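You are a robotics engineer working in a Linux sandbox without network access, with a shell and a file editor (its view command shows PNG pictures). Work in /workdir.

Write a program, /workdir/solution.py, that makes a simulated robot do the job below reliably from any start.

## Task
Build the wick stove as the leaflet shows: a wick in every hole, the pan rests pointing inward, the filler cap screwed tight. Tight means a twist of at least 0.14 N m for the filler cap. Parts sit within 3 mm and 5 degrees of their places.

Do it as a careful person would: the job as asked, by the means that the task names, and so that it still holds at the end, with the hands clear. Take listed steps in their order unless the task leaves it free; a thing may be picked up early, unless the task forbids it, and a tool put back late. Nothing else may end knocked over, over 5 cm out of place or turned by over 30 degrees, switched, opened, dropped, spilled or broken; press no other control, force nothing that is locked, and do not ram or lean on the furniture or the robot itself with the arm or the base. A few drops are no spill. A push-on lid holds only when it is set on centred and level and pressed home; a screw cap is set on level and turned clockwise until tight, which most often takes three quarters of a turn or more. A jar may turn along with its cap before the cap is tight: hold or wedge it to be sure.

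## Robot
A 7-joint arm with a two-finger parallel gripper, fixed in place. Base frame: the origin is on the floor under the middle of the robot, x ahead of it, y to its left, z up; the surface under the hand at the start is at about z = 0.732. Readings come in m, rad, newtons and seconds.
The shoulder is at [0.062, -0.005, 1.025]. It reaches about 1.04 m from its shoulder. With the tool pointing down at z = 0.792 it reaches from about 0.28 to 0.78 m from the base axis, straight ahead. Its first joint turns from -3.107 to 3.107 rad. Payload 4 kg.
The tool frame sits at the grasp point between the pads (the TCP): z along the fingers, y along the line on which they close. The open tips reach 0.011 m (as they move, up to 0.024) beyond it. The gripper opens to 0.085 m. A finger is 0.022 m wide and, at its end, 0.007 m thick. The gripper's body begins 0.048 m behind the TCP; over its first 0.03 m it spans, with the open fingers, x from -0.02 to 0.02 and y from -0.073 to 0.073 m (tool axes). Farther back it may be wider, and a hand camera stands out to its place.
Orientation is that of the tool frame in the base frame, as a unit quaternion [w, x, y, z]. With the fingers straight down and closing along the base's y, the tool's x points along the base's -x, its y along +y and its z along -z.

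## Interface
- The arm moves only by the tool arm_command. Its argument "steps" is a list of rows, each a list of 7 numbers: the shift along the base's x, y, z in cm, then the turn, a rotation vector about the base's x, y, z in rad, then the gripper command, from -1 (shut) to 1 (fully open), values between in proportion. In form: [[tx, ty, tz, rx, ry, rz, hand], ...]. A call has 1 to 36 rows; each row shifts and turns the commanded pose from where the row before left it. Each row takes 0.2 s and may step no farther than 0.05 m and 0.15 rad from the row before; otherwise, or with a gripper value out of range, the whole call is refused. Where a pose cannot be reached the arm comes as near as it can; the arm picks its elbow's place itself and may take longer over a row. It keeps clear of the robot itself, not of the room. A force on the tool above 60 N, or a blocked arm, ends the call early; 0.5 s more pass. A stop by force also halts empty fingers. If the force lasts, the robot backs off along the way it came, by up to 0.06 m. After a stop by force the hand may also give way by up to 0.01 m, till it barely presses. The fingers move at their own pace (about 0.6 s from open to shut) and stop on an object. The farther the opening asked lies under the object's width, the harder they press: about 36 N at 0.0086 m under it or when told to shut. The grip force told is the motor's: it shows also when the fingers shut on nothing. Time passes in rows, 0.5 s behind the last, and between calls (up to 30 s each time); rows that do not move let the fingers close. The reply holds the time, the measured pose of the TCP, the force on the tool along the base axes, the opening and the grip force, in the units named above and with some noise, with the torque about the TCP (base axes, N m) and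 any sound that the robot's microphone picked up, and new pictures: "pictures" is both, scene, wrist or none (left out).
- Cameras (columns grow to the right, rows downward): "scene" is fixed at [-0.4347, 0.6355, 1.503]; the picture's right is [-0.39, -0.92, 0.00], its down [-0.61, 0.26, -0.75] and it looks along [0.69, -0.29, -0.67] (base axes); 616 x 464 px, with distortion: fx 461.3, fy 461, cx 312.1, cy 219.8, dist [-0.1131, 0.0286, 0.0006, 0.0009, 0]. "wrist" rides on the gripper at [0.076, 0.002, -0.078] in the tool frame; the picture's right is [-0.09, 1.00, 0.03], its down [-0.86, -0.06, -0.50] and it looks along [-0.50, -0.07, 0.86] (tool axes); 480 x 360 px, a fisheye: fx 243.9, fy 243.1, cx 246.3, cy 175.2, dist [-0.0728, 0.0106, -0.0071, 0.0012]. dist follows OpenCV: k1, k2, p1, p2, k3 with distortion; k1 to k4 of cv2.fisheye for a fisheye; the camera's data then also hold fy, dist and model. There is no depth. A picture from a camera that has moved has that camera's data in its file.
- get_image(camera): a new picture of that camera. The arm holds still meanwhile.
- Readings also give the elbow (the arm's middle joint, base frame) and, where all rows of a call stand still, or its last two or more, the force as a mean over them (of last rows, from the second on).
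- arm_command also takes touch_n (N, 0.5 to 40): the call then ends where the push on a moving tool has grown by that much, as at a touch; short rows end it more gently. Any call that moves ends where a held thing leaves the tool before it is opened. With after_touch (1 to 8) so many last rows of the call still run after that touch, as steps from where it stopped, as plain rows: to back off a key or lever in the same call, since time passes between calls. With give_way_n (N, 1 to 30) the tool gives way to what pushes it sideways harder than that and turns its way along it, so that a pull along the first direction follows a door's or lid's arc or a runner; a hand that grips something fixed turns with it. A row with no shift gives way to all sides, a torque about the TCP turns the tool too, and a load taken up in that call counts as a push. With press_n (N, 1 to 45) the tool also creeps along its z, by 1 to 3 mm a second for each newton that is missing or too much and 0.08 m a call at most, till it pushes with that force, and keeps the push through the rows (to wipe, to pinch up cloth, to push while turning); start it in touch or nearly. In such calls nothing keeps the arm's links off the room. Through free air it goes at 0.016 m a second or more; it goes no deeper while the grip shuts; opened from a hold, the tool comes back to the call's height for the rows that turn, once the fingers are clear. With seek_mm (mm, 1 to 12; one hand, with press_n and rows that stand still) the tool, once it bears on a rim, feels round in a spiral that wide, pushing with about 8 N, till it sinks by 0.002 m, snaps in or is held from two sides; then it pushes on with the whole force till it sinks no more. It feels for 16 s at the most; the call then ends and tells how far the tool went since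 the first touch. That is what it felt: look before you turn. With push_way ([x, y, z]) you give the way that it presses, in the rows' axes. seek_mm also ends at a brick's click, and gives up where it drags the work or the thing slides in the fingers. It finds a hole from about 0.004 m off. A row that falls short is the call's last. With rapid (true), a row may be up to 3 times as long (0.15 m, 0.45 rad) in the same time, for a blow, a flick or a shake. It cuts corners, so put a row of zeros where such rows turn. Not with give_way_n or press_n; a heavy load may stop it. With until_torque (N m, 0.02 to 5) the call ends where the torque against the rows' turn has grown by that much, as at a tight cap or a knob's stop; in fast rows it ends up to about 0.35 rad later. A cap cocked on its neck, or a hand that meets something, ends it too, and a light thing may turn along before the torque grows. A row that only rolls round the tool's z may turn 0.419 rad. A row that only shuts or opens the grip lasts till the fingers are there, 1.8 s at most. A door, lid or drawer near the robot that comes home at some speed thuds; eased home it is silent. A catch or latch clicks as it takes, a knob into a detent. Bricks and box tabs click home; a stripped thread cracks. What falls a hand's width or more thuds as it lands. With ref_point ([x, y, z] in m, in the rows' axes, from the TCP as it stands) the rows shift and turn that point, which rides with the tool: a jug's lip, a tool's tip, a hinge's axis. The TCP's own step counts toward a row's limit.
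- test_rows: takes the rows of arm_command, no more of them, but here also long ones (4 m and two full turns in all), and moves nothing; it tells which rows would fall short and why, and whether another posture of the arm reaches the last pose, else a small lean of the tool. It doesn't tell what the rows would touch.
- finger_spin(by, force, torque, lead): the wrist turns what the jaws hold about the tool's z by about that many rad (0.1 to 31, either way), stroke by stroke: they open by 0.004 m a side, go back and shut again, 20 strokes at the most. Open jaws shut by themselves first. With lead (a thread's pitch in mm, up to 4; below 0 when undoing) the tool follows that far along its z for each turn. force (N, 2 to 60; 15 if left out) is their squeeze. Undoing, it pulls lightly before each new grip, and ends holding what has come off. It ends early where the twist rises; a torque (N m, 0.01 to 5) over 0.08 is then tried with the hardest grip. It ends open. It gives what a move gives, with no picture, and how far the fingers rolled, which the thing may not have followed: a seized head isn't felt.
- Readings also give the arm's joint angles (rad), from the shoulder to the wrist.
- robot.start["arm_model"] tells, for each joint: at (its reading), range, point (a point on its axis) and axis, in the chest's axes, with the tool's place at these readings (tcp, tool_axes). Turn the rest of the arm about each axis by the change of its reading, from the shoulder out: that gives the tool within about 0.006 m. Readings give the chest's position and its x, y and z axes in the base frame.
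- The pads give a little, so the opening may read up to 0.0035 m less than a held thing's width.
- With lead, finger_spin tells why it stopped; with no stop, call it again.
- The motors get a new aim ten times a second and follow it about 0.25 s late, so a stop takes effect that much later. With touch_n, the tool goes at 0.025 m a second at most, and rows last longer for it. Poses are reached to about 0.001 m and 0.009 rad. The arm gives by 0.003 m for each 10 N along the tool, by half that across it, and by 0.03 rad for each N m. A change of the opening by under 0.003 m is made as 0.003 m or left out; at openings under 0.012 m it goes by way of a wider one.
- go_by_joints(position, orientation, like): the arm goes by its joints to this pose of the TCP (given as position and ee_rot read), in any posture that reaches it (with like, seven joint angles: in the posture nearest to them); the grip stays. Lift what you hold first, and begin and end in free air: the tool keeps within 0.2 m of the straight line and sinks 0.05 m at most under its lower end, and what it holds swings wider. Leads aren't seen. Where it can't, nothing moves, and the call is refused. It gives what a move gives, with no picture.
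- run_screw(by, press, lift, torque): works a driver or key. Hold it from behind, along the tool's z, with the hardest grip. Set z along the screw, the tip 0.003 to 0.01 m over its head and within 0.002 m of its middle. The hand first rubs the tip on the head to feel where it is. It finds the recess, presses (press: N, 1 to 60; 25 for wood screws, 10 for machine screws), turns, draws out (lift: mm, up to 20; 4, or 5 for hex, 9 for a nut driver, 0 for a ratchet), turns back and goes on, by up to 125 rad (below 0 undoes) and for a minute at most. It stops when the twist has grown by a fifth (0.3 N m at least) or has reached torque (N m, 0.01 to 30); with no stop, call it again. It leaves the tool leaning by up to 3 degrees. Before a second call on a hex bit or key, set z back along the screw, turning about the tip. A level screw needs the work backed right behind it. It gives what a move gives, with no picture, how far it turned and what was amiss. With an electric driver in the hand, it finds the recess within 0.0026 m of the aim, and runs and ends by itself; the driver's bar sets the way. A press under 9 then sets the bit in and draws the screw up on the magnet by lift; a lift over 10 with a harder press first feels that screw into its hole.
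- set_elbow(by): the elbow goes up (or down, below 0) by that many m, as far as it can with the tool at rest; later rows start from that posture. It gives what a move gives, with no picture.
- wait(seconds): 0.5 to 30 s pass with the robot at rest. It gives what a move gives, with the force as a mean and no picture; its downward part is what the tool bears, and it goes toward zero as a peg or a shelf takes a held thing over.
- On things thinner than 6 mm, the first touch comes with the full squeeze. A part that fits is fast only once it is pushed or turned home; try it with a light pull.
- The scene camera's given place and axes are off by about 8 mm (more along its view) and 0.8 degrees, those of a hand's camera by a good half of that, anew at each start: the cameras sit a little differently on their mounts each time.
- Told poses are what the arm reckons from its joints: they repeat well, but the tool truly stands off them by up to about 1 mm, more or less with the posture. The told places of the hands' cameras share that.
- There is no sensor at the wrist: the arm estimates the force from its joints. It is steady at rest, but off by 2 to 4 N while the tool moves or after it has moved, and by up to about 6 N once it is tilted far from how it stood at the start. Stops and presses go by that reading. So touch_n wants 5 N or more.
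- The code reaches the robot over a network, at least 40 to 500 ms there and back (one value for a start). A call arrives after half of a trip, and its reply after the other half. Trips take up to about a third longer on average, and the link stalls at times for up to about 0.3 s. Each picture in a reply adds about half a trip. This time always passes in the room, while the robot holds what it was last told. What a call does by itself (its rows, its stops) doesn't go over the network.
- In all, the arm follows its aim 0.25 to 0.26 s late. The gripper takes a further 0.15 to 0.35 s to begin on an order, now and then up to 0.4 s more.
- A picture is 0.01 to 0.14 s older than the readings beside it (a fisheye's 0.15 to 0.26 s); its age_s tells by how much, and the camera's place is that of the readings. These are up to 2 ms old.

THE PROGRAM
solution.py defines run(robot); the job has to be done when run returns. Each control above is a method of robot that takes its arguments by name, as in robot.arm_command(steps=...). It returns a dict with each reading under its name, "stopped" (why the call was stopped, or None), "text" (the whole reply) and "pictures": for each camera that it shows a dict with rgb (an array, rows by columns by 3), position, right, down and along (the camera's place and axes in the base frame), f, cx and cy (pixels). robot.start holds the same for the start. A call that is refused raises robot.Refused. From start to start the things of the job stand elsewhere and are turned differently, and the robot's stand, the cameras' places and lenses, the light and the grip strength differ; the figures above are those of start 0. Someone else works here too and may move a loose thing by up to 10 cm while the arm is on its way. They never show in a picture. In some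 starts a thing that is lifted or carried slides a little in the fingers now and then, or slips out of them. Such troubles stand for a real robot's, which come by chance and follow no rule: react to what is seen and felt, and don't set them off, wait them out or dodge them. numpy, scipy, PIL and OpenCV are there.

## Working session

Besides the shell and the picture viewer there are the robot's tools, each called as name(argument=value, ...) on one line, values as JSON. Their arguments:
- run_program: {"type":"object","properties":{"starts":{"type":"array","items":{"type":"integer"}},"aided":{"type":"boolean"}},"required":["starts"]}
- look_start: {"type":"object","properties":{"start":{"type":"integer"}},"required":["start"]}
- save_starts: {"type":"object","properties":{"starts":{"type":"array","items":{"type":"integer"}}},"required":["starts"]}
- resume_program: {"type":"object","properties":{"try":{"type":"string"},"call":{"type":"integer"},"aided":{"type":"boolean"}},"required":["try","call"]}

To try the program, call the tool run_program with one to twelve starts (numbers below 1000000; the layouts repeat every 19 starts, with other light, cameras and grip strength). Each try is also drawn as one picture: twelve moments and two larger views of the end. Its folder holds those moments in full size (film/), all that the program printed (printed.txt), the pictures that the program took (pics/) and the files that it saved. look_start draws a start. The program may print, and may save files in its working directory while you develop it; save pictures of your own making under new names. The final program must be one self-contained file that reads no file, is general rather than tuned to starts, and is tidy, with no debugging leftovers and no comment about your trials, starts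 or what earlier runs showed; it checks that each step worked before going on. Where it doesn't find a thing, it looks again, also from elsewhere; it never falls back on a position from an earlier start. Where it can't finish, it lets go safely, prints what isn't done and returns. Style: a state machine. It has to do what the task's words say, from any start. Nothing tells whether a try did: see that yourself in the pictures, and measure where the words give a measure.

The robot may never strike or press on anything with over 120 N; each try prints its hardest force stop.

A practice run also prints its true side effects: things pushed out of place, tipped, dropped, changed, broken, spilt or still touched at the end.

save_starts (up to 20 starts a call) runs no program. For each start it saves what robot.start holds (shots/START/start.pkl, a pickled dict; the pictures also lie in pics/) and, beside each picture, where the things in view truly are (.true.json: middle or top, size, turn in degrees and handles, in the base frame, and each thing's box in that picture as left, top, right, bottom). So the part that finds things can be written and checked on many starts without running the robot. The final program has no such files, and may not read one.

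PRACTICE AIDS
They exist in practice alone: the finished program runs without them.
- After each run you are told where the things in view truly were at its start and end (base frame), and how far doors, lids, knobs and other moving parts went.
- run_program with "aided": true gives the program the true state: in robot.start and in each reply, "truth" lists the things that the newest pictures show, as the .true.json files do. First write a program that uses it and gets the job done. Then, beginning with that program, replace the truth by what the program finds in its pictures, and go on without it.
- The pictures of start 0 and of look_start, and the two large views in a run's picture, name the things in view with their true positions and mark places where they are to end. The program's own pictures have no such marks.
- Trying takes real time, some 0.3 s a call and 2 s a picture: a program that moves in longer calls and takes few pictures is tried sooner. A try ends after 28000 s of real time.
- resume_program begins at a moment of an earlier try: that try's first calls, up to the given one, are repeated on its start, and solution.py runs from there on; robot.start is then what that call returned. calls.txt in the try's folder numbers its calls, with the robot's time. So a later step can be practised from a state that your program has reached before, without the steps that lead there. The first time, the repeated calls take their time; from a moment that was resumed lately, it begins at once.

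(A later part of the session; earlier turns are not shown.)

```bash
cd /workdir && cat src/d_find.py; cat dev/t13.py | head -40
```

```text
# ---------------------------------------------------------------- finding things

# The least rating at which a thing counts as found, the plainest things first
LEAST_RATING = {SHIELD: 0.35, WIDE: 0.35, NARROW: 0.35, REST: 0.45, SPREADER: 0.41, BOTTLE: 0.30, CAP: 0.32, WICK: 0.24}
# The same for a part that went missing, when it is seen from close by
SURE_RATING = {SHIELD: 0.35, WIDE: 0.35, NARROW: 0.30, REST: 0.54, SPREADER: 0.41, CAP: 0.38, WICK: 0.27}
# The same for a part in its seat
SEATED_RATING = {SHIELD: 0.3, WIDE: 0.35, NARROW: 0.35, REST: 0.28, SPREADER: 0.48, CAP: 0.3, WICK: 0.215}


def slim(image, width):
    """The image without its patches that are wider than so many pixels."""
    return cv2.morphologyEx(image, cv2.MORPH_TOPHAT, np.ones((width, width), np.uint8))


def dark_strip(rgb):
    return np.clip(slim(-np.log(rgb.max(-1) + 0.04), 31) / 0.3 - 0.4, 0, 1) * darkness(rgb)


def lone_strip(rgb):
    strip = dark_strip(rgb) * np.clip(6 - 4 * (rgb[..., 0] + 0.05) / (rgb[..., 2] + 0.05), 0, 1)
    return np.clip(2 * blur(strip, 1.0), 0, 1) * np.clip(2.3 - 3 * blur(strip, 10), 0, 1)


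def brass_spot(rgb):
    return np.clip(slim(np.log((rgb[..., 0] + 0.03) / (rgb[..., 2] + 0.03)), 17) / 0.25, 0, 1) * brassiness(rgb)


def whiteness(rgb):
    white = np.clip((rgb.min(-1) - 0.35) / 0.25, 0, 1) * np.clip((rgb.min(-1) / (rgb.max(-1) + 0.02) - 0.72) / 0.2, 0, 1)
    return np.clip(0.7 * white + 0.6 * slim(white, 13), 0, 1)


def perforation(rgb):
    """High where small, dark dots lie close together."""
    xx, xy, yy = (cv2.Sobel(np.log(blur(rgb.mean(-1), 0.5) + 0.1), -1, order, 2 - order) / 4 for order in (2, 1, 0))
    pits = (xx + yy) / 2 - np.hypot((xx - yy) / 2, xy)
    return np.clip(cv2.dilate(pits, np.ones((7, 7), np.uint8)) / 0.02 - 0.4, 0, 1)


# What gives a part away in any attitude: pairs of a test on the picture and spots inside the part that should pass it
MARKS = {WICK: [(brass_spot, UP * np.linspace(0.032, 0.047, 4)[:, None]),
                (whiteness, UP * np.array([0.003, 0.009, 0.016, 0.023, 0.055])[:, None])],
         CAP: [(brassiness, circle(0.012, 0.008))],
         REST: [(lone_strip, np.vstack([UP * np.linspace(0.004, 0.027, 3)[:, None], REST_SPOTS]))]}


class Vote(Match):
    """Rates poses of a part, far from the first guess too, by how well its marks lie on those in the pictures."""

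    def __init__(self, kind, pose, shots, floor):
        self.kind, self.pose, self.shots, self.floor = kind, pose, shots, floor

    def rate(self, move):
        total = np.ones((len(self.shots), 1))
        for test, spots in MARKS[self.kind]:
            points = move(self.pose.apply(spots))
            above = points[..., 2] > self.floor
            total = total * [(sample(shot.map(test), shot.project(points)) * above).mean(-1) for shot in self.shots]
        return total.sum(0) / (len(total) + 0.3)


class Fall(Match):
    """A match for a part that has fallen: it should neither float above nor sink into the bench and its things."""

    def __init__(self, kind, pose, shots, bench):
        super().__init__(kind, pose, shots, bench.things())
        points = np.maximum(kind.points, [-1, -1, self.bottom + 0.001])
        self.bench, self.points = bench, pose.apply(points[::1 + len(points) // 80])

    def rate(self, move):
        room = self.bench.room(move(self.points)).min(-1)
        return super().rate(move) - 15 * np.clip(np.abs(room) - 0.0005, 0, 0.02) - 50 * np.clip(-room - 0.002, 0, 0.01)


def tint_of(kind, pose, shots):
    """A factor on a thing's rating, from 0.6 to 1: how well its colours agree with its kind."""
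    def agreement(test, spots):
        values = [test(rgb / shot.grey_level)[seen] for shot in shots for rgb, seen in [shot.colours(pose.apply(spots))]]
        return np.concatenate(values + [[0.5]]).mean()
    return 0.6 + 0.4 * min((agreement(*tint) for tint in kind.tints), default=1.0)


def peaks(score, count, apart):
    """The indices of the highest values that lie at least so many cells apart."""
    score, found = score.astype(np.float32), []
    for _ in range(count):
        found.append(np.unravel_index(score.argmax(), score.shape))
        cv2.circle(score, (int(found[-1][1]), int(found[-1][0])), int(apart), -9.0, -1)
    return found


def best_of(rated, count=None):
    return sorted(rated, key=lambda pair: -pair[0])[:count]


def lying_poses(kind, yaws, tilt=np.pi / 2):
    """The ways in which a part may lie over the origin, with its lower end pointing toward each of the yaws."""
    rolls = (0, np.pi / 2, -np.pi / 2) if kind is REST else (0,)
    axes = [turn(UP * yaw) @ turn([0, -tilt, 0]) @ turn(UP * roll) for roll in rolls for yaw in yaws]
    return [Pose(-UP * (kind.points @ R[2]).min() - R[:, 2] * kind.height / 2, R) for R in axes]


def squared(thing):
    """The same thing, described in the plainest way: a tube with its top up, a round part with its y axis level."""
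    axis = thing.pose.R[:, 2] * (-1 if thing.kind in TUBES and thing.pose.tilt > np.pi / 2 else 1)
    R = thing.pose.R if thing.kind is REST else turn(UP * bearing(axis)) @ turn([0, np.arccos(np.clip(axis[2], -1, 1)), 0])
    return Thing(thing.kind, Pose(thing.middle - axis * thing.kind.height / 2, R))


def nearest_shots(shots, point, count):
    near = [shot for shot in shots if level_distance(shot.camera.p, point) < 0.38 and shot.shows(point)]
    return sorted(near, key=lambda shot: level_distance(shot.tool.p, point))[:count]


def scan(kind, poses, shots, centre, half, count):
    """Slides each of the poses over the level through centre, tile by tile, and keeps the best fits."""
    step = 0.002 if len(poses) == 1 else 0.003
    shifts, guesses = level_grid(np.zeros(3), 0.04, step), []
    for tile in level_grid(centre, half, 0.08).reshape(-1, 3):
        near = nearest_shots(shots, tile, 3 if len(poses) == 1 else 2)
        for pose in poses if near else []:
            match = Match(kind, pose.shifted(tile), near, most=40)
            scores = match.rate(mover(shifts)).reshape(shifts.shape[:2]) * match.trust
            guesses += [(scores[i], match.pose.shifted(shifts[i])) for i in peaks(scores, 1 + 6 // len(poses), 0.01 / step)]
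    return [pose for _, pose in best_of(guesses, count)]


def rest_guesses(shots, centre, half, count):
    """Poses at which a pan rest may stand: a thin, dark post with a dark arm at its top."""
    def votes(points):
        total = seen = 0
        for shot in shots:
            uv = shot.project(points)
            weight = sample(shot.clear, uv) * (level_distance(points, shot.camera.p) < 0.35)
            misses = ((1 - sample(shot.map(dark_strip), uv)) * weight).mean(-1)
            total, seen = total + weight.mean(-1) - 2 * misses, seen + weight.mean(-1)
        return total / (seen + 1)

    step = 0.003
    grid = level_grid(centre, half, step)
    posts = votes(grid[..., None, :] + UP * np.linspace(0.04, 0.135, 5)[:, None])
    leaning = np.array([turn(UP * yaw) @ turn([0, 1.5 * DEG, 0]) for yaw in np.arange(0, 360, 5) * DEG])
    guesses = []
    for index in peaks(posts, count, 0.02 / step):
        feet = level_grid(grid[index], 0.008, 0.002).reshape(-1, 1, 1, 3)
        score = votes(feet + REST_SPOTS @ leaning.transpose(0, 2, 1))
        guesses += [Pose(feet[score[:, j].argmax(), 0, 0], leaning[j]) for _, j in peaks(score.max(0)[None], 3, 4)]
    return guesses


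def marked_places(kind, shots, bench, count):
    """Places, close above the bench or the things on it, where two pictures agree on a part's first mark."""
    step, test, rated, places = 0.004, MARKS[kind][0][0], [], []
    for height in np.arange(0.002, 0.21, step):
        points = level_grid(bench.tank.pose.p + UP * height, 0.6, step).reshape(-1, 3)
        votes = np.sort([sample(shot.map(test), shot.project(points)) * (level_distance(points, shot.camera.p) < 0.42)
                         for shot in shots], 0)
        points, votes = points[votes[-2] > 0.3], [0.1, 0.1, 0.4, 0.4] @ votes[-4:, votes[-2] > 0.3]
        room = bench.room(points)
        rated.append(np.c_[room - votes, points][(room > 0) & (room < 0.6 * kind.size + 0.005)])
    rated = np.vstack(rated)
    points = rated[np.argsort(rated[:, 0]), 1:]
    while len(points) and len(places) < count:
        places.append(points[0])
        points = points[np.linalg.norm(points - points[0], axis=1) > 0.007 + 0.15 * kind.size]
    return places


def marked_guesses(kind, shots, bench):
    """Poses, in any attitude and at any height, at which a part's marks lie on those in the pictures."""
    spots = np.vstack([spots for _, spots in MARKS[kind]])
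    anchor = UP * MARKS[kind][0][1][:, 2].mean()
    spins, votes = Rotation.random(8000 if kind is REST else 1000, 0).as_matrix(), []
    swung = (spots - anchor) @ spins.transpose(0, 2, 1)
    for place in marked_places(kind, shots, bench, 500):
        near = [shot for shot in nearest_shots(shots, place, 5) if in_sight(place[None], shot.camera.p, bench.things())[0]]
        if not near:
            continue
        scores = Vote(kind, Pose(place - anchor), near, bench.level - 0.005).rate(mover(0, spins, place))
        for _ in range(4):
            i = scores.argmax()
            votes.append((scores[i], Vote(kind, Pose(place - spins[i] @ anchor, spins[i]), near, bench.level)))
            scores[np.linalg.norm(swung - swung[i], axis=-1).max(1) < 0.02] = 0
    fits = [vote.best(freedom(0.003, 0.004, 0.1, 0.1), vote.pose.apply(anchor), rounds=6) for _, vote in best_of(votes, 400)]
    guesses = []
    for pose, _ in sorted(fits, key=lambda fit: -fit[1]):
        if all(np.abs(pose.apply(spots) - other.apply(spots)).max() > 0.15 * kind.size for other in guesses):
            guesses.append(pose)
    return guesses[:60]


def refine(kind, guesses, shots, matcher, stages):
    """Fits each guess to the edges in the pictures: (rating, thing), the best first, each thing once."""
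    found = []
    for pose in guesses:
        for free in stages:
            middle = Thing(kind, pose).middle
            near = nearest_shots(shots, middle, 5)
            match = matcher(pose, near)
            pose, score = match.best(free, middle, rounds=4 + len(free), count=16 * len(free) + 32)
        found.append((score * match.trust * tint_of(kind, pose, near), Thing(kind, pose)))
    kept = []
    for rating, thing in best_of(found):
        if all(level_distance(thing.middle, other.middle) > min(2 * kind.radius, 0.03) for _, other in kept):
            kept.append((rating, thing))
    return kept


def find(kind, shots, centre, half, count, others=()):
    """Things of this kind that stand on the level through centre and within half of it."""
    if kind is REST:
        guesses, free = rest_guesses(shots, centre + UP * kind.foot, half, 24), freedom(0.0015, 0, 0.01, 0.05)
    else:
        guesses, free = scan(kind, [Pose(UP * kind.foot)], shots, centre, half, 20 + 5 * count), freedom(0.0015)
    return refine(kind, guesses, shots, lambda pose, near: Match(kind, pose, near, others), [free])


def fit_seated(step, shots, bench):
    """The part as it sits in this step's seat; None where the pictures do not show it well seated."""
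    kind, seated = step.kind, bench.seated(step)
    free = freedom(0.0004, 0.0005, 0.025, 0.025) if kind is REST else freedom(0.001, 0.002, 0.015)
    pivot = seated.pose.apply(UP * step.entry / 2) if kind is REST else None
    pose, score = Match(kind, seated.pose, shots, bench.things()).best(free, pivot, rounds=12, count=240)
    part, rating = Thing(kind, pose), score * tint_of(kind, pose, shots)
    note("inspect", pose, score, rating / (score + 1e-9), *(1000 * (part.middle - seated.middle)), pose.tilt / DEG, kind=kind)
    sits = np.linalg.norm(part.middle - seated.middle) < 0.0045 and pose.tilt < 4 * DEG
    return part if sits and rating > SEATED_RATING[kind] else None


def fit_slipped(part, contact, shots, others, swings):
    """The pose of a round part that has slid or swung about contact in the fingers; None if the pictures show neither."""
    axis, doubt = shots[0].tool.R[:, 1], len(shots) ** -0.5
    enough = 0.8 * Match(part.kind, part.pose, shots, others, held=True).weight + 1e-9

    def fit(slide, swing):
        guess = Pose(contact - UP * slide, turn(axis * swing)) @ part.pose.shifted(-contact)
        free = np.vstack([freedom(0.0005, 0.0007, 0.006), np.r_[0, 0, 0, 0.03 * bool(swing) * axis]])
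        match = Match(part.kind, guess, shots, others, held=True)
        pose, score = match.best(free, contact, rounds=4, count=64, caution=0.005)
        return score * min(match.weight / enough, 1), pose      # seen end on, a part has too few edges to count

    slides = [fit(slide, 0) for slide in np.arange(0, 0.025, 0.002)]
    still, (sliding, slid) = slides[0][0], best_of(slides)[0]
    for swinging, swung in best_of([fit(0, swing * DEG) for swing in swings], 1):
        if swinging > max(still + 0.06 * doubt, sliding + 0.03 * doubt):
            return swung
    slide = part.pose.p[2] - slid.p[2]
    return part.pose.shifted(-UP * (slide - 0.001)) if slide > 0.003 and sliding > still + 5 * slide * doubt else None


def fit_fallen(kind, guesses, shots, bench):
    stages = [freedom(0.002, 0.003, 0.08, 0.06), freedom(0.001, 0.0015, 0.03, 0.02)]
    return refine(kind, guesses, shots, lambda pose, near: Fall(kind, pose, near, bench), stages)


def fit_closely(suspect, shots, bench):
    """The rating and the part, from close pictures of a place where it may be."""
    kind = suspect.kind

    def evidence(pose):
        match = Match(kind, pose, shots, bench.things())
        return (match.best(freedom(0.0005, 0.0005))[1] - 0.25) * match.weight

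    def dotted(radius, heights):
        spots = thing.pose.apply(np.vstack([circle(radius, z, 24) for z in heights]))
        values = [sample(shot.map(perforation), shot.project(spots))[shot.shows(spots)] for shot in shots]
        return np.concatenate(values + [[0.5]]).mean()

    guesses = [pose @ Pose(UP * slide) for pose in (suspect.pose, suspect.pose @ kind.flip) for slide in (0, -0.005, 0.005)]
    if kind in DISCS:
        guesses += [Pose(suspect.middle - R[:, 2] * kind.height / 2, R) for R in Rotation.random(80, 0).as_matrix()]
    rating, thing = fit_fallen(kind, guesses, shots, bench)[0]
    if kind is CAP:          # only the rim of its mouth tells its two ends apart
        thing.pose = max(thing.pose, thing.pose @ kind.flip, key=evidence)
    elif kind is SPREADER:   # the open top of the narrow sleeve has the same outline
        rating *= min(1.25 - dotted(0.014, [0.006]), 1)
    elif kind in (WIDE, NARROW):
        rating *= min(0.5 + 0.8 * dotted(kind.radius, np.linspace(0.2, 0.8, 6) * kind.height), 1)
    return rating, thing


def fallen_guesses(kind, shots, bench):
    """Poses at which a part may lie, lean or sit on the bench or on what stands there."""
    if kind in MARKS:
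        return marked_guesses(kind, shots, bench)
    guesses = scan(kind, [Pose(UP * z) for z in np.arange(0.05, 0.17, 0.008)], shots, bench.tank.pose.p, 0.08, 30)
    for rack in bench.racks.values():
        guesses += scan(kind, [Pose(UP * rack.kind.height)], shots, rack.pose.p, 0.08, 8)
    if kind in TUBES:
        guesses += scan(kind, lying_poses(kind, np.arange(0, 180, 9) * DEG), shots, bench.tank.pose.p, 0.6, 40)
    else:
        overturned = lying_poses(kind, [0], np.pi) + lying_poses(kind, np.arange(0, 360, 20) * DEG, 150 * DEG)
        guesses += [guess @ kind.flip for guess in guesses] + scan(kind, overturned, shots, bench.tank.pose.p, 0.6, 40)
    return guesses
from util import *
import util
class FR: pass
Job.choose.__globals__['note']=lambda *a,**k:None
def make(n):
    r=FR();r.start=pickle.load(open(f'/workdir/shots/{n}/start.pkl','rb'));T=truth(n)
    j=Job(r);j.bench=Bench(true_pose(T['stove tank'][0],TANK))
    for nm,k in NAMES.items():
        if k not in (TANK,CAP): j.bench.loose+=[Thing(k,true_pose(t,k)) for t in T.get(nm,[])]
    for k in RACKS: j.bench.place_rack(k,True)
    return j
def advance(j):
    st=j.step;out=""
    if st.kind is not CAP or j.bench.waiting(CAP):
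        if j.choose() is State.NUDGE:
            a,b=j.stroke;j.part.pose=j.part.pose.shifted((b.p-a.p)*0.9);return f" |NUDGE {180-a.tilt/DEG:.0f}"
        st=j.step;c,g,spin=j.planner().plan(j.part,st);j.bench.loose.remove(j.part)
        if not j.bench.is_stray(j.part): j.bench.homes.append(Thing(j.part.kind,upright(j.part.pose.p,j.part.pose.yaw)))
        if st.name not in [f'wick {i}' for i in range(2,8)] or c>3.5 or j.bench.is_stray(j.part): out+=f" |{st.name[:3]}{'' if st.final else 'UP' if st.seat.stands else 'LAY'} {c:.1f} {180-g.pose.tilt/DEG:.0f}"+(f"w{g.width*1000:.0f}" if st.kind is REST or not j.part.pose.stands else "")
    if not st.final: j.bench.loose.append(j.bench.seated(st))
    else: j.bench.fitted.append(st)
    j.steps.pop(0);return out
if __name__=='__main__':
  for n in range(19)[int(sys.argv[1])::2]:
    j=make(n);t0=time.time();out=f"{n:2d}"
    while j.steps: out+=advance(j)
    print(out,round(time.time()-t0))
def why(pl,tool,gap,rise):
    arm,lean=pl.arm,np.pi-tool.tilt
    near,far=sorted([arm.stretch(tool),arm.stretch(tool.shifted(UP*rise))]);P=tool.apply(hand_points(gap));g=clearances(P,pl.things)
    return f"lean {lean/DEG:.0f} str {near:.3f}-{far:.3f} low {(P[:,2].min()-pl.bench.level)*1000:.1f} tw {arm.twist(tool)/DEG:.0f} gap {g.min()*1000:.1f} {pl.things[g.argmin()].kind.name} out {-pl.lane.depth(tool.apply([0,0,-0.22]))*1000:.0f}"
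def restore(d,i):
    L=loadlog(d);s=L[i];j=make(int(d.split('start')[1])%19);b=j.bench;b.tank.pose=s.things[0].pose
    b.loose=[];b.racks={}
    for t in s.things[1:]:
        st=[x for x in j.steps if x.kind is t.kind and b.seated(x).pose.near(t.pose,0.009 if t.kind is CAP else 1e-6,0.01)]
        if st: j.steps.remove(st[0]);b.fitted.append(st[0])
        elif t.kind in RACKS.values(): b.racks[[k for k in RACKS if RACKS[k] is t.kind][0]]=t
        else: b.loose.append(t)
    b.homes=[Thing(t.kind,upright(t.pose.p,t.pose.yaw)) for t in L[20].things if t.kind in NAMES.values() and t.kind is not TANK and not b.is_known(t)]
```

```bash
cd /workdir && cat src/c_shape.py
```

```text
# ---------------------------------------------------------------- shapes

def strokes(a, b, spacing=0.004):
    """Points along the line from a to b, each with the line's direction."""
    a, b = np.asarray(a, float), np.asarray(b, float)
    length = np.linalg.norm(b - a)
    count = int(np.clip(length / spacing, 2, 16))
    points = a + (b - a) * ((np.arange(count) + 0.5) / count)[:, None]
    return np.hstack([points, np.tile((b - a) / length, (count, 1))])


class Ring:
    """An upright tube, a cylinder where it has no inner radius, or a mere circle where it has no height."""

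    def __init__(self, outer, bottom, top, inner=0.0, at=(0, 0, 0), rims=None):
        self.outer, self.bottom, self.top, self.inner, self.at = outer, bottom, top, inner, np.array(at)
        self.rims = rims or {(r, z) for r in (outer, inner) for z in (bottom, top) if r}

    def distance(self, points):
        r = np.hypot(points[..., 0] - self.at[0], points[..., 1] - self.at[1])
        across = np.maximum(r - self.outer, self.inner - r) if self.inner else r - self.outer
        along = np.maximum(points[..., 2] - self.top, self.bottom - points[..., 2])
        return np.where((across > 0) & (along > 0), np.hypot(across, along), np.maximum(across, along))

    def edges(self, eye):
        rows = []
        for radius, z in self.rims:
            angles = np.linspace(0, 2 * np.pi, int(np.clip(radius / 0.0007, 12, 56)), endpoint=False)
            rows.append(np.hstack([self.at + radius * heading(angles) + UP * z, heading(angles + np.pi / 2)]))
        away = level_distance(eye, self.at)
        if self.top - self.bottom > 0.005 and away > 1.3 * self.outer + 0.1 * abs(eye[2] - self.top):
            for side in (-1, 1):
                flank = self.at + self.outer * heading(bearing(eye - self.at) + side * np.arccos(self.outer / away))
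                rows.append(strokes(flank + UP * self.bottom, flank + UP * self.top))
        return np.vstack(rows)


class Tube(Ring):
    """A thin wall with a rolled bead at either end."""

    def __init__(self, radius, height, bead):
        super().__init__(radius + 0.0002, bead, height - bead, radius - 0.002)
        self.radius, self.bead, self.rims = radius, bead, [(radius, self.bottom), (radius, self.top)]

    def edges(self, eye):
        rows = super().edges(eye)
        rims, flanks = rows[rows[:, 5] == 0], rows[rows[:, 5] != 0]
        aside = np.cross(rims[:, 3:], eye - rims[:, :3])
        aside = np.hstack([self.bead * aside / np.linalg.norm(aside, axis=1, keepdims=True), 0 * aside])
        return np.vstack([rims + aside, rims - aside, flanks])


class Slab:
    """A dark, flat piece: convex corners (x, z), counterclockwise, and a thickness along y."""

    def __init__(self, corners, thickness, yaw=0.0):
        self.corners, self.half, self.axes = np.array(corners), thickness / 2, turn(UP * yaw)
        sides = np.roll(self.corners, -1, 0) - self.corners
        self.normals = sides[:, ::-1] * [1, -1] / np.linalg.norm(sides, axis=1, keepdims=True)
        self.offsets = (self.normals * self.corners).sum(1)

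    def distance(self, points):
        points = points @ self.axes
        return np.maximum((points[..., ::2] @ self.normals.T - self.offsets).max(-1), np.abs(points[..., 1]) - self.half)

    def edges(self, eye):
        front, back = (np.insert(self.corners, 1, y, 1) @ self.axes.T for y in (-self.half, self.half))
        pairs = [*zip(front, np.roll(front, 1, 0)), *zip(back, np.roll(back, 1, 0)), *zip(front, back)]
        return np.vstack([strokes(a, b) for a, b in pairs])


class Thing:
    """Something on the bench: its kind and where it is."""

    def __init__(self, kind, pose):
        self.kind, self.pose = kind, pose

    def distance(self, points):
        return self.kind.distance(self.pose.local(points))

    @property
    def middle(self):
        return self.pose.apply(UP * self.kind.height / 2)

    def is_about(self, other):
        """Whether the two are of one kind and at about one place."""
        return other.kind is self.kind and np.linalg.norm(self.middle - other.middle) < 0.4 * self.kind.size


class Kind:
    """A kind of thing: its pieces, its size, and tints: pairs of a colour test and spots that should pass it.

    Where it waits in a rack, foot is the height of its lower end, and sunk is how deep it stands in the rack.
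    Turned over about the height of its waist, it looks much the same.
    """

    def __init__(self, name, pieces, radius, height, tints=(), foot=0.0, sunk=0.0, waist=None):
        self.name, self.pieces, self.radius, self.height = name, pieces, radius, height
        self.tints, self.foot, self.sunk = tints, foot, sunk
        self.size = np.hypot(radius, height / 2)
        self.flip = Pose(UP * (2 * waist if waist else height), turn([0, np.pi, 0]))

    def distance(self, points):
        return np.min([piece.distance(points) for piece in self.pieces], 0)

    @cached_property
    def points(self):
        """Points on its edges, in its own frame."""
        return np.unique(np.vstack([piece.edges(eye)[:, :3] for piece in self.pieces for eye in circle(1, 0, 3)]), axis=0)

    def outline(self, pose, eye):
        """The edges that the thing itself does not hide from eye: points and directions, in its own frame."""
        eye = pose.local(eye)
        rows = [piece.edges(eye) for piece in self.pieces]
        dark = np.concatenate([np.full(len(r), isinstance(piece, Slab)) for r, piece in zip(rows, self.pieces)])
        rows = np.vstack(rows)
        shown = np.ones(len(rows), bool)
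        behind = sight_lines(rows[:, :3], eye, np.array([-0.001]))[:, 0]
        paths = sight_lines(rows[:, :3], eye)
        for piece in self.pieces:
            if isinstance(piece, Slab):
                shown &= ~dark | (piece.distance(behind) > -1e-5)
            if isinstance(piece, Slab) or piece.top > piece.bottom:
                shown[shown] = piece.distance(paths[shown]).min(1) > -2e-5
        return rows[shown, :3], rows[shown, 3:]


def sight_lines(points, eye, distances=np.arange(0.001, 0.16, 0.002)):
    rays = eye - points
    return points[:, None] + (rays / np.linalg.norm(rays, axis=1, keepdims=True))[:, None] * distances[:, None]


def in_sight(points, eye, things):
    """Which of the points no thing hides from eye."""
    paths, shown = sight_lines(points, eye), np.ones(len(points), bool)
    for thing in things:
        near = shown & (np.linalg.norm(paths[:, ::8] - thing.middle, axis=-1).min(1) < thing.kind.size + 0.01)
        if near.any():
            shown[near] = thing.distance(paths[near]).min(1) > -0.0005
    return shown


def darkness(rgb):
    return np.clip((0.8 - rgb.mean(-1)) / 0.25, 0, 1) * (1 - greenness(100 * rgb))


def brassiness(rgb):
    return np.clip((0.72 - rgb[..., 2] / (rgb[..., :2].mean(-1) + 0.02)) / 0.2, 0, 1) * (rgb[..., 0] > 0.85 * rgb[..., 1])


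def redness(rgb):
    return np.clip(((rgb[..., 0] - rgb[..., 1]) / (rgb[..., 0] + 0.05) - 0.15) / 0.2, 0, 1)


def paleness(rgb):
    return np.clip((rgb.min(-1) - 0.45) / 0.25, 0, 1) * np.clip((rgb.min(-1) / (rgb.max(-1) + 0.02) - 0.6) / 0.15, 0, 1)


def circle(radius, z, count=8):
    return radius * heading(np.arange(count) * 2 * np.pi / count) + UP * z


def box(x0, x1, z0, z1):
    return [(x0, z0), (x1, z0), (x1, z1), (x0, z1)]


TANK = Kind("tank", [
    Ring(0.114, 0, 0.0485, rims=[(0.114, 0.0485)]),
    Ring(0.0625, 0.050, 0.061, rims=[(0.0625, 0.061), (0.0645, 0.050)]),
    Ring(0.0435, 0.061, 0.070, rims=[(0.0435, 0.070), (0.046, 0.062)]),
    Ring(0.0228, 0.070, 0.080, rims=[(0.0228, 0.080), (0.0252, 0.071)]),
    Ring(0.011, 0.050, NECK_TOP, at=FITTING_RING * heading(0.0), rims=[(0.011, NECK_TOP), (0.007, NECK_TOP)]),
    *(Ring(HOLE_RADIUS, PLATE[1], PLATE[1], at=place) for place in circle(HOLE_RING, 0)),
    *(Slab(box(FITTING_RING - 0.011, FITTING_RING + 0.011, 0.050, SOCKET_TOP), 0.011, a) for a in SOCKET_ANGLES)],
    0.114, 0.080)
TANK_RIM = Kind("tank", TANK.pieces[:1], 0.114, 0.050)
CAP = Kind("filler cap", [Ring(0.015, 0, 0.015, rims=[(0.0143, 0.016), (0.015, 0), (0.0115, 0)])],
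           0.015, 0.016, [(brassiness, circle(0.008, 0.014))])
WICK = Kind("wick", [Ring(0.004, 0.0505, 0.058), Ring(0.0058, 0.028, 0.0505), Ring(0.004, 0.0028, 0.028),
                     Ring(0.002, 0, 0.0028, rims=[(0.002, 0)])],
            0.0058, 0.058, [(brassiness, circle(0.004, 0.036, 6)), (paleness, circle(0.001, 0.057, 3))],
            foot=0.006, sunk=0.028, waist=0.039)
WIDE = Kind("wide sleeve", [Tube(0.0473, 0.085, 0.0007)], 0.048, 0.085)
NARROW = Kind("narrow sleeve", [Tube(0.0268, 0.090, 0.0007)], 0.028, 0.090)
SHIELD = Kind("wind shield", [Tube(0.0667, 0.095, 0.0008)], 0.0675, 0.095, [(redness, circle(0.066, 0.05, 16))])
SPREADER = Kind("flame spreader", [Ring(0.007, 0.011, 0.0245), Ring(0.030, 0.008, 0.011), Ring(0.025, 0, 0.008)],
                0.030, 0.025, [(darkness, circle(0.02, 0.011))], waist=0.0095)
REST_SPOTS = np.array([(0, 0, z) for z in np.linspace(0.04, 0.135, 8)] + [(x, 0, 0.139) for x in np.linspace(0.01, 0.047, 6)])
REST = Kind("pan rest", [Slab(box(-0.0075, 0.0075, 0, 0.143), 0.005),
                         Slab([(0.0075, 0.125), (0.0505, 0.135), (0.0505, 0.143), (0, 0.143), (0, 0.125)], 0.005)],
            0.051, 0.143, [(darkness, REST_SPOTS)], foot=0.0057, sunk=0.0253)
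BOTTLE = Kind("bottle", [Ring(0.012, 0.085, 0.109, rims=[(0.012, 0.109)]), Ring(0.0195, 0, 0.085, rims=[(0.0195, 0)])],
              0.02, 0.109, [(brassiness, circle(0.007, 0.109))])
RACKS = {WICK: Kind("wick block", [Slab(box(-0.08, 0.08, 0, 0.034), 0.08)], 0.09, 0.034),
         REST: Kind("slotted block", [Slab(box(-0.08, 0.08, 0, 0.031), 0.09)], 0.092, 0.031)}
TUBES, DISCS = (WIDE, NARROW, SHIELD), (CAP, SPREADER)


# ---------------------------------------------------------------- matching shapes to pictures

def mover(shifts, spins=np.eye(3)[None], pivot=np.zeros(3)):
    """A function that moves points in many ways: turned about pivot by each of spins, and shifted."""
    return lambda points: (points - pivot) @ spins.transpose(0, 2, 1) + (pivot + shifts).reshape(-1, 1, 3)


class Match:
    """Rates poses of a thing, close to a first guess, by how well its edges lie on those in the pictures."""

    def __init__(self, kind, pose, shots, others=(), held=False, most=1000, top=np.inf):
        self.kind, self.pose, self.views, share = kind, pose, [], 0.0
        self.bottom = (kind.sunk if pose.stands and not held else 0) - 0.001
        for shot in shots:
            if not shot.shows(pose.apply([circle(kind.radius, z) for z in (0, kind.height)])).any():
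                continue
            points, along = kind.outline(pose, shot.camera.p)
            wanted = np.flatnonzero((points[:, 2] > self.bottom) & (points[:, 2] < top))
            chosen = wanted[np.linspace(0, len(wanted) - 1, min(len(wanted), most)).astype(int)]
            points, along = points[chosen], along[chosen]
            uv = shot.project(pose.apply(points))
            step = shot.project(pose.apply(points + 0.001 * along)) - uv
            length = np.linalg.norm(step, axis=-1)
            keep = shot.shows(pose.apply(points)) & in_sight(pose.apply(points), shot.camera.p, others)
            if keep.sum() >= 8:
                share += keep.mean()
                x, y = (step / length[:, None])[keep].T
                self.views.append((shot, points[keep], np.stack([y * y, -2 * x * y, x * x], -1), length[keep] / length.max()))
        self.weight = sum(weights.sum() for *_, weights in self.views)
        self.trust = share / (share + 0.4)

    def rate(self, move):
        """Scores from 0 to 1, one for each way in which the guess is moved."""
        total = np.zeros(len(move(np.zeros((1, 3)))))
        for shot, points, across, weights in self.views:
            tensor = sample(shot.edges, shot.project(move(self.pose.apply(points))))
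            strength = 2 * (tensor[..., :3] * across).sum(-1) - tensor[..., 0] - tensor[..., 2]
            total += np.sqrt(np.maximum(strength, 0)) @ weights
        return total / (self.weight + 1e-9)

    def best(self, freedom, pivot=None, rounds=8, count=120, caution=0.002):
        """The best pose and its score. Each row of freedom is a likely move: a shift and a rotation vector."""
        pivot = self.pose.apply(UP * self.kind.height) if pivot is None else pivot
        random = np.random.default_rng(0)
        mean, spread = np.zeros(len(freedom)), np.eye(len(freedom))
        for _ in range(rounds):
            tries = np.vstack([mean, random.multivariate_normal(mean, spread, count)])
            moves = tries @ freedom
            scores = self.rate(mover(moves[:, :3], turn(moves[:, 3:]), pivot))
            order = np.argsort(caution * (tries ** 2).sum(1) - scores)
            mean, elite = tries[order[:3]].mean(0), tries[order[:count // 8]]
            spread = 0.8 * np.cov(elite.T) + 0.2 * spread
        move = moves[order[0]]
        R = turn(move[3:])
        return Pose(pivot + R @ (self.pose.p - pivot) + move[:3], R @ self.pose.R), scores[order[0]]


def freedom(level, height=0.0, lean=0.0, yaw=0.0):
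    sizes = np.array([level, level, height, lean, lean, yaw])
    return np.diag(sizes)[sizes > 0]
```

```bash
cd /workdir && cat src/b_shot.py; cat src/y_debug.py | head -70
```

```text
# ---------------------------------------------------------------- pictures

def sample(image, uv):
    """The image's values at the pixels uv, of any shape; zero outside."""
    flat = np.asarray(uv, np.float32).reshape(-1, 2)
    padded = np.zeros(((len(flat) // 1024 + 1) * 1024, 2), np.float32)
    padded[:len(flat)] = flat
    values = cv2.remap(image, padded.reshape(-1, 1024, 2), None, cv2.INTER_LINEAR)
    return values.reshape((len(padded),) + image.shape[2:])[:len(flat)].reshape(uv.shape[:-1] + image.shape[2:])


def blur(image, sigma):
    return cv2.GaussianBlur(image, (0, 0), sigma)


def edge_tensor(rgb):
    """Per pixel: the colour gradient's tensor (xx, xy, yy), scaled by the strongest edge nearby."""
    smooth = np.sqrt(blur(rgb, 0.7) + 8)
    gx, gy = cv2.Sobel(smooth, -1, 1, 0) / 8, cv2.Sobel(smooth, -1, 0, 1) / 8
    tensor = np.dstack([(gx * gx).sum(2), (gx * gy).sum(2), (gy * gy).sum(2)])
    strongest = blur(cv2.dilate(np.sqrt(tensor[..., 0] + tensor[..., 2]), np.ones((5, 5), np.uint8)), 1.5)
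    return tensor / ((strongest + 0.3) ** 2)[..., None]


class Shot:
    """A picture with its camera, and the pose of the hand that carried the camera."""

    def __init__(self, picture, tool=None, gap=None, white=(1, 1, 1)):
        self.rgb = (picture["rgb"] / np.asarray(white)).astype(np.float32)
        self.grey = self.rgb.mean(2)
        u, _, vt = np.linalg.svd(np.array([picture["right"], picture["down"], picture["along"]]).T)
        self.told = self.camera = Pose(picture["position"], u @ vt)
        self.focal = np.array([picture["f"], picture.get("fy", picture["f"])])
        self.centre = np.array([picture["cx"], picture["cy"]])
        self.dist = np.array(picture.get("dist", np.zeros(5)), float)
        self.fisheye = picture.get("model") == "fisheye"
        self.tool, self.gap, self.maps = tool, gap, {}

    def correct(self, mount):
        """Moves the camera from its told place by the measured error of its mount."""
        self.camera = self.told @ Pose(mount[:3], turn(mount[3:]))
        return self

    def moved_to(self, tool):
        """The picture as if taken with the tool at another pose, which is true of whatever the hand holds."""
        twin = copy(self)
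        twin.tool, twin.camera = tool, tool @ self.tool.inverse() @ self.camera
        return twin

    def project(self, points):
        q = self.camera.local(points)
        r = np.hypot(q[..., 0], q[..., 1]) + 1e-9
        if self.fisheye:
            angle = np.minimum(np.arctan2(r, q[..., 2]), 1.5)
            bent = angle * np.polyval(np.r_[self.dist[3::-1], 1], angle * angle)
            return q[..., :2] * (bent / r)[..., None] * self.focal + self.centre
        depth = np.maximum(q[..., 2], r / 1.2)
        x, y = q[..., 0] / depth, q[..., 1] / depth
        k1, k2, p1, p2, k3 = self.dist
        r2 = x * x + y * y
        gain = 1 + r2 * (k1 + r2 * (k2 + r2 * k3))
        xy = np.stack([x * gain + 2 * p1 * x * y + p2 * (r2 + 2 * x * x),
                       y * gain + p1 * (r2 + 2 * y * y) + 2 * p2 * x * y], -1)
        return xy * self.focal + self.centre

    @cached_property
    def clear(self):
        """1 where the picture shows the room, 0 on the hand and outside the lens."""
        mask = np.ones(self.grey.shape, np.uint8)
        if self.fisheye:
            lit = cv2.convexHull(np.argwhere(blur(self.grey, 1.5) > 35)[:, ::-1].astype(np.int32))
            mask = cv2.erode(cv2.fillConvexPoly(mask * 0, lit, 1), np.ones((7, 7), np.uint8))
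        mask[:2] = mask[-2:] = mask[:, :2] = mask[:, -2:] = 0
        if self.tool is not None:
            for x0, x1, y0, y1, z0, z1 in hand_boxes(self.gap)[:-4]:
                cuts = np.linspace(y0, y1, 5)
                for span in zip(cuts, cuts[1:]):
                    corners = self.tool.apply(list(product((x0, x1), span, (z0, z1))))
                    cv2.fillConvexPoly(mask, cv2.convexHull(self.project(corners).round().astype(np.int32)), 0)
        return cv2.erode(mask, np.ones((3, 3), np.uint8)).astype(np.float32)

    @cached_property
    def grey_level(self):
        return np.median(self.grey[self.clear > 0])

    @cached_property
    def edges(self):
        return edge_tensor(self.rgb) * self.clear[..., None]

    def map(self, test):
        """The picture as a colour test rates it."""
        if test not in self.maps:
            self.maps[test] = blur(test(blur(self.rgb, 0.7) / self.grey_level), 1.0) * self.clear
        return self.maps[test]

    def shows(self, points):
        return sample(self.clear, self.project(points)) > 0.99

    def colours(self, points):
        """The colours at these places, and whether they are in view."""
        uv = self.project(points)
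        return sample(self.rgb, uv), sample(self.clear, uv) > 0.99


def level_grid(centre, half, step):
    """A square of points on the level through centre; columns run along x, rows along y."""
    line = np.arange(-round(half / step), round(half / step) + 1) * step
    x, y = np.meshgrid(line, line)
    return np.stack([x, y, np.zeros_like(x)], -1) + centre


def disc_kernel(inner, outer, step):
    """A filter that takes the mean over a ring."""
    r = np.linalg.norm(level_grid(np.zeros(3), outer + step, step), axis=-1)
    weight = np.clip((outer - r) / step + 0.5, 0, 1) * (np.clip((r - inner) / step + 0.5, 0, 1) if inner else 1)
    return (weight / weight.sum()).astype(np.float32)


def ring_mean(image, inner, outer, step):
    return cv2.filter2D(image.astype(np.float32), -1, disc_kernel(inner, outer, step), borderType=cv2.BORDER_CONSTANT)


def greenness(rgb):
    red, green, blue = np.moveaxis(rgb, -1, 0)
    return np.clip((green - np.maximum(red, 0.9 * blue)) / (green + 10) * 8 - 0.4, 0, 1)


# ---------------------------------------------------------------- the tank

def spot_tank(shot, centre, half):
    """Finds the green ring around the burner near centre, which lies on the tank's top."""
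    step = 0.003
    grid = level_grid(centre, half + BODY[0], step)
    rgb, seen = shot.colours(grid)
    bright = shot.rgb[shot.grey >= shot.grey_level] + 1
    green = greenness(rgb * [np.median(bright[:, 1] / bright[:, 0]), 1, 1]) * seen
    score = ring_mean(green, SEAT[0] + 0.004, BODY[0] - 0.003, step) - ring_mean(green, 0, SEAT[0] - 0.008, step)
    score -= 0.5 * ring_mean(green, BODY[0] + 0.005, BODY[0] + 0.03, step)
    best = np.unravel_index(score.argmax(), score.shape)
    return grid[best] if score[best] > 0.25 else None


def hole_places(tank):
    return tank.apply(HOLE_RING * heading(np.arange(8) * 45 * DEG) + UP * PLATE[1])


def hole_centre(shot, guess):
    """The middle of the dark round hole near guess, on guess's level; None if there is no whole one."""
    step = 0.0003
    for _ in range(3):
        grid = level_grid(guess, 0.008, step)
        rgb, seen = shot.colours(grid)
        grey, r = rgb.mean(-1), level_distance(grid, guess)
        dark, light = np.percentile(grey[r < 0.004], 20), np.median(grey[(r > 0.0055) & (r < 0.007)])
        if not seen[r < 0.007].all() or dark > 0.6 * light:
            return None
        weight = np.clip((0.65 - (grey - dark) / (light - dark)) / 0.4, 0, 1) * (r < 0.0062)
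        guess = (grid * weight[..., None]).sum((0, 1)) / weight.sum()
    spread = np.cov((grid - guess)[..., :2].reshape(-1, 2).T, aweights=weight.ravel())
    small, large = 2 * np.sqrt(np.linalg.eigvalsh(spread))
    return guess if 0.0033 < small and large < 0.005 and large < 1.13 * small else None


def hole_sightings(shot, tank):
    """Pairs of hole number and pixel for the open holes that the picture shows."""
    centres = [hole_centre(shot, place) for place in hole_places(tank)]
    return [(i, shot.project(c)) for i, c in enumerate(centres) if c is not None]


def match_holes(shot, tank, half):
    """Shifts and turns tank, by less than half the holes' spacing, until its holes lie on those in the picture."""
    step = 0.0007
    grid = level_grid(tank.p + UP * PLATE[1], half + HOLE_RING + 0.012, step)
    rgb, seen = shot.colours(grid)
    light = np.log(rgb.mean(-1) + 10)
    dark = (ring_mean(light, 0.0055, 0.008, step) - ring_mean(light, 0, 0.003, step)) * seen
    dark = blur(np.clip(dark, 0, 1).astype(np.float32), 0.0008 / step)
    shifts = level_grid(np.zeros(3), half, step).reshape(-1, 1, 1, 3)
    turns = np.arange(-22, 23, 1.0) * DEG
    spots = shifts + HOLE_RING * heading(tank.yaw + turns[:, None] + np.arange(8) * 45 * DEG)
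    score = sample(dark, spots[..., :2] / step + len(grid) // 2).mean(-1)
    i, j = np.unravel_index(score.argmax(), score.shape)
    return upright(tank.p + shifts[i, 0, 0], tank.yaw + turns[j]) if score[i, j] > 0.2 else None


def fit_mount(sightings, tank, mount):
    """Fits the error of the camera's mount and the tank's pose to holes seen from several sides."""
    def misses(x):
        holes = hole_places(upright(x[6:9], x[9]))
        rows = [shot.correct(x[:6]).project(holes[[i for i, _ in seen]]) - [uv for _, uv in seen]
                for shot, seen in sightings]
        return np.r_[np.concatenate(rows).ravel(), x[:3] / 0.01, x[3:6] / 0.02]
    fit = least_squares(misses, np.r_[mount, tank.p, tank.yaw], x_scale=0.01, loss="soft_l1", f_scale=0.5)
    return fit.x[:6], upright(fit.x[6:9], fit.x[9]), np.abs(misses(fit.x)).mean()


def face_neck(shots, tank, step):
    """Turns tank by whole steps until its sockets and its neck lie where the pictures show them."""
    def score(pose):
        neck = pose.apply(FITTING_RING * heading(0.0) + UP * NECK_TOP + level_grid(np.zeros(3), 0.006, 0.003))
        along = FITTING_RING + np.linspace(-0.008, 0.008, 7)[:, None, None]
        sockets = pose.apply(along * heading(SOCKET_ANGLES) + UP * SOCKET_TOP)
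        votes = []
        for shot in shots:
            rgb, seen = shot.colours(sockets)
            votes += list((1 - greenness(rgb))[seen] * (rgb.mean(-1)[seen] < 80))
            rgb, seen = shot.colours(neck)
            votes += list(1 - greenness(rgb)[seen][::3])
        return np.mean(votes) - 0.025 * abs(wrap(pose.yaw - tank.yaw))
    return max((upright(tank.p, tank.yaw + angle) for angle in np.arange(0, 2 * np.pi, step)), key=score)




# ---- development hooks
import pickle as _pk, sys as _sys, traceback as _tb, time as _tm
_LOG, _CALLS, _NOTES, _JOB, _TRUTH, _N = [], [], [], [None], [[]], [0]
_shoot, _run, _take, _init = Arm.shoot, run, Arm.take, Job.__init__
_NAMES = {'tank': 'stove tank', 'wick': 'stove wick', 'wide sleeve': 'wide flame sleeve', 'narrow sleeve': 'narrow flame sleeve'}
def _stack(n):
    f = _sys._getframe(2); names = []
    while f and len(names) < n and f.f_code.co_name != 'run':
        names.append(f.f_code.co_name); f = f.f_back
    return "/".join(names)
def _pp(p): return None if p is None else (p.p.copy(), p.R.copy())
def _init2(self, robot):
    _JOB[0] = self; _init(self, robot)
def _shoot2(self):
    s = _shoot(self); j = _JOB[0]
    r = dict(self.reply); r["tag"] = _stack(4); r["mount"] = self.mount.copy(); r["white"] = self.white.copy()
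    pic = dict(r["pictures"]["wrist"]); pic["rgb"] = cv2.imencode(".png", pic["rgb"])[1]; r["pictures"] = {"wrist": pic}
    r["step"] = j.steps[0].name if j.steps else ""; r["held"] = _pp(j.held); r["call"] = _N[0]
    r["things"] = [(t.kind.name, _pp(t.pose)) for t in j.bench.things()] if j.bench else []
    _TRUTH[0] = r.get("truth") or []
    _LOG.append(r)
    _CALLS.append(f"   shot {len(_LOG)-1} {r['tag']}")
    return s
def _take2(self, r):
    extra = [l for l in r['text'].split('\n') if l.split(':')[0] not in ('time_s','position','ee_rot','ft_force','mean force','torque','finger_gap','grip_force','joint angles','elbow','chest position','chest axes',"joints allow a turn about the tool's z of")]
    _CALLS.append(f"{_N[0]} t{r['time_s']} {_stack(5)} {r['position']} F{r.get('mean force', r['ft_force'])} T{r['torque']} gap {r['finger_gap']} j7 {r['joint angles'][6]} {' '.join(extra)[:260]}")
    _N[0] += 1
    return _take(self, r)
def note(tag, pose, *vals, kind=None):
    j = _JOB[0]; err = ""
    kind = kind or (TANK if tag in ("tank", "cal") else None)
    T = _TRUTH[0]
    if isinstance(T, dict): T = T.get("things") or sum([v.get("things", []) if isinstance(v, dict) else v for v in T.values()], [])
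    if kind:
        c = pose.apply([0.0215 if kind is REST else 0, 0, kind.height / 2])
        T = [t for t in T if t["name"] == _NAMES.get(kind.name, kind.name) and "centre" in t]
        if T:
            t = min(T, key=lambda t: np.linalg.norm(c - t["centre"]))
            err = " err " + " ".join(f"{x:.1f}" for x in (c - t["centre"]) * 1000) + f" tilt {pose.tilt/DEG:.1f}/{t['tilt']}"
            if kind in (TANK, REST): err += f" yaw {wrap(pose.yaw - (t['yaw'] + (-90 if kind is TANK else 180)) * DEG) / DEG:.1f}"
    line = f"{j.steps[0].name if j.steps else ''}: {tag} s{len(_LOG)-1} c{_N[0]} " + " ".join(f"{v:.2f}" for v in vals) + err
    _CALLS.append("   # " + line); _NOTES.append(line)
Arm.shoot, Arm.take, Job.__init__ = _shoot2, _take2, _init2
_print = print
def print(*a, **k):
    line = ">> " + " ".join(str(x) for x in a)
    _CALLS.append("   " + line); _NOTES.append(line + f" s{len(_LOG)-1} c{_N[0]}"); _print(*a, **k)
def run(robot):
    t0 = _tm.process_time()
    try:
        _run(robot)
    except Exception:
        print(_tb.format_exc()[-900:])
    finally:
        _NOTES.append(f"cpu {_tm.process_time() - t0:.0f}")
        _pk.dump((None, _LOG[:110]), open("log.pkl", "wb"))
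        for i in range(110, len(_LOG), 110): _pk.dump((None, _LOG[i:i + 110]), open(f"log{i // 110}.pkl", "wb"))
        open("trace.txt", "w").write("\n".join(_CALLS) + "\n")
        open("notes.txt", "w").write("\n".join(_NOTES) + "\n")
```

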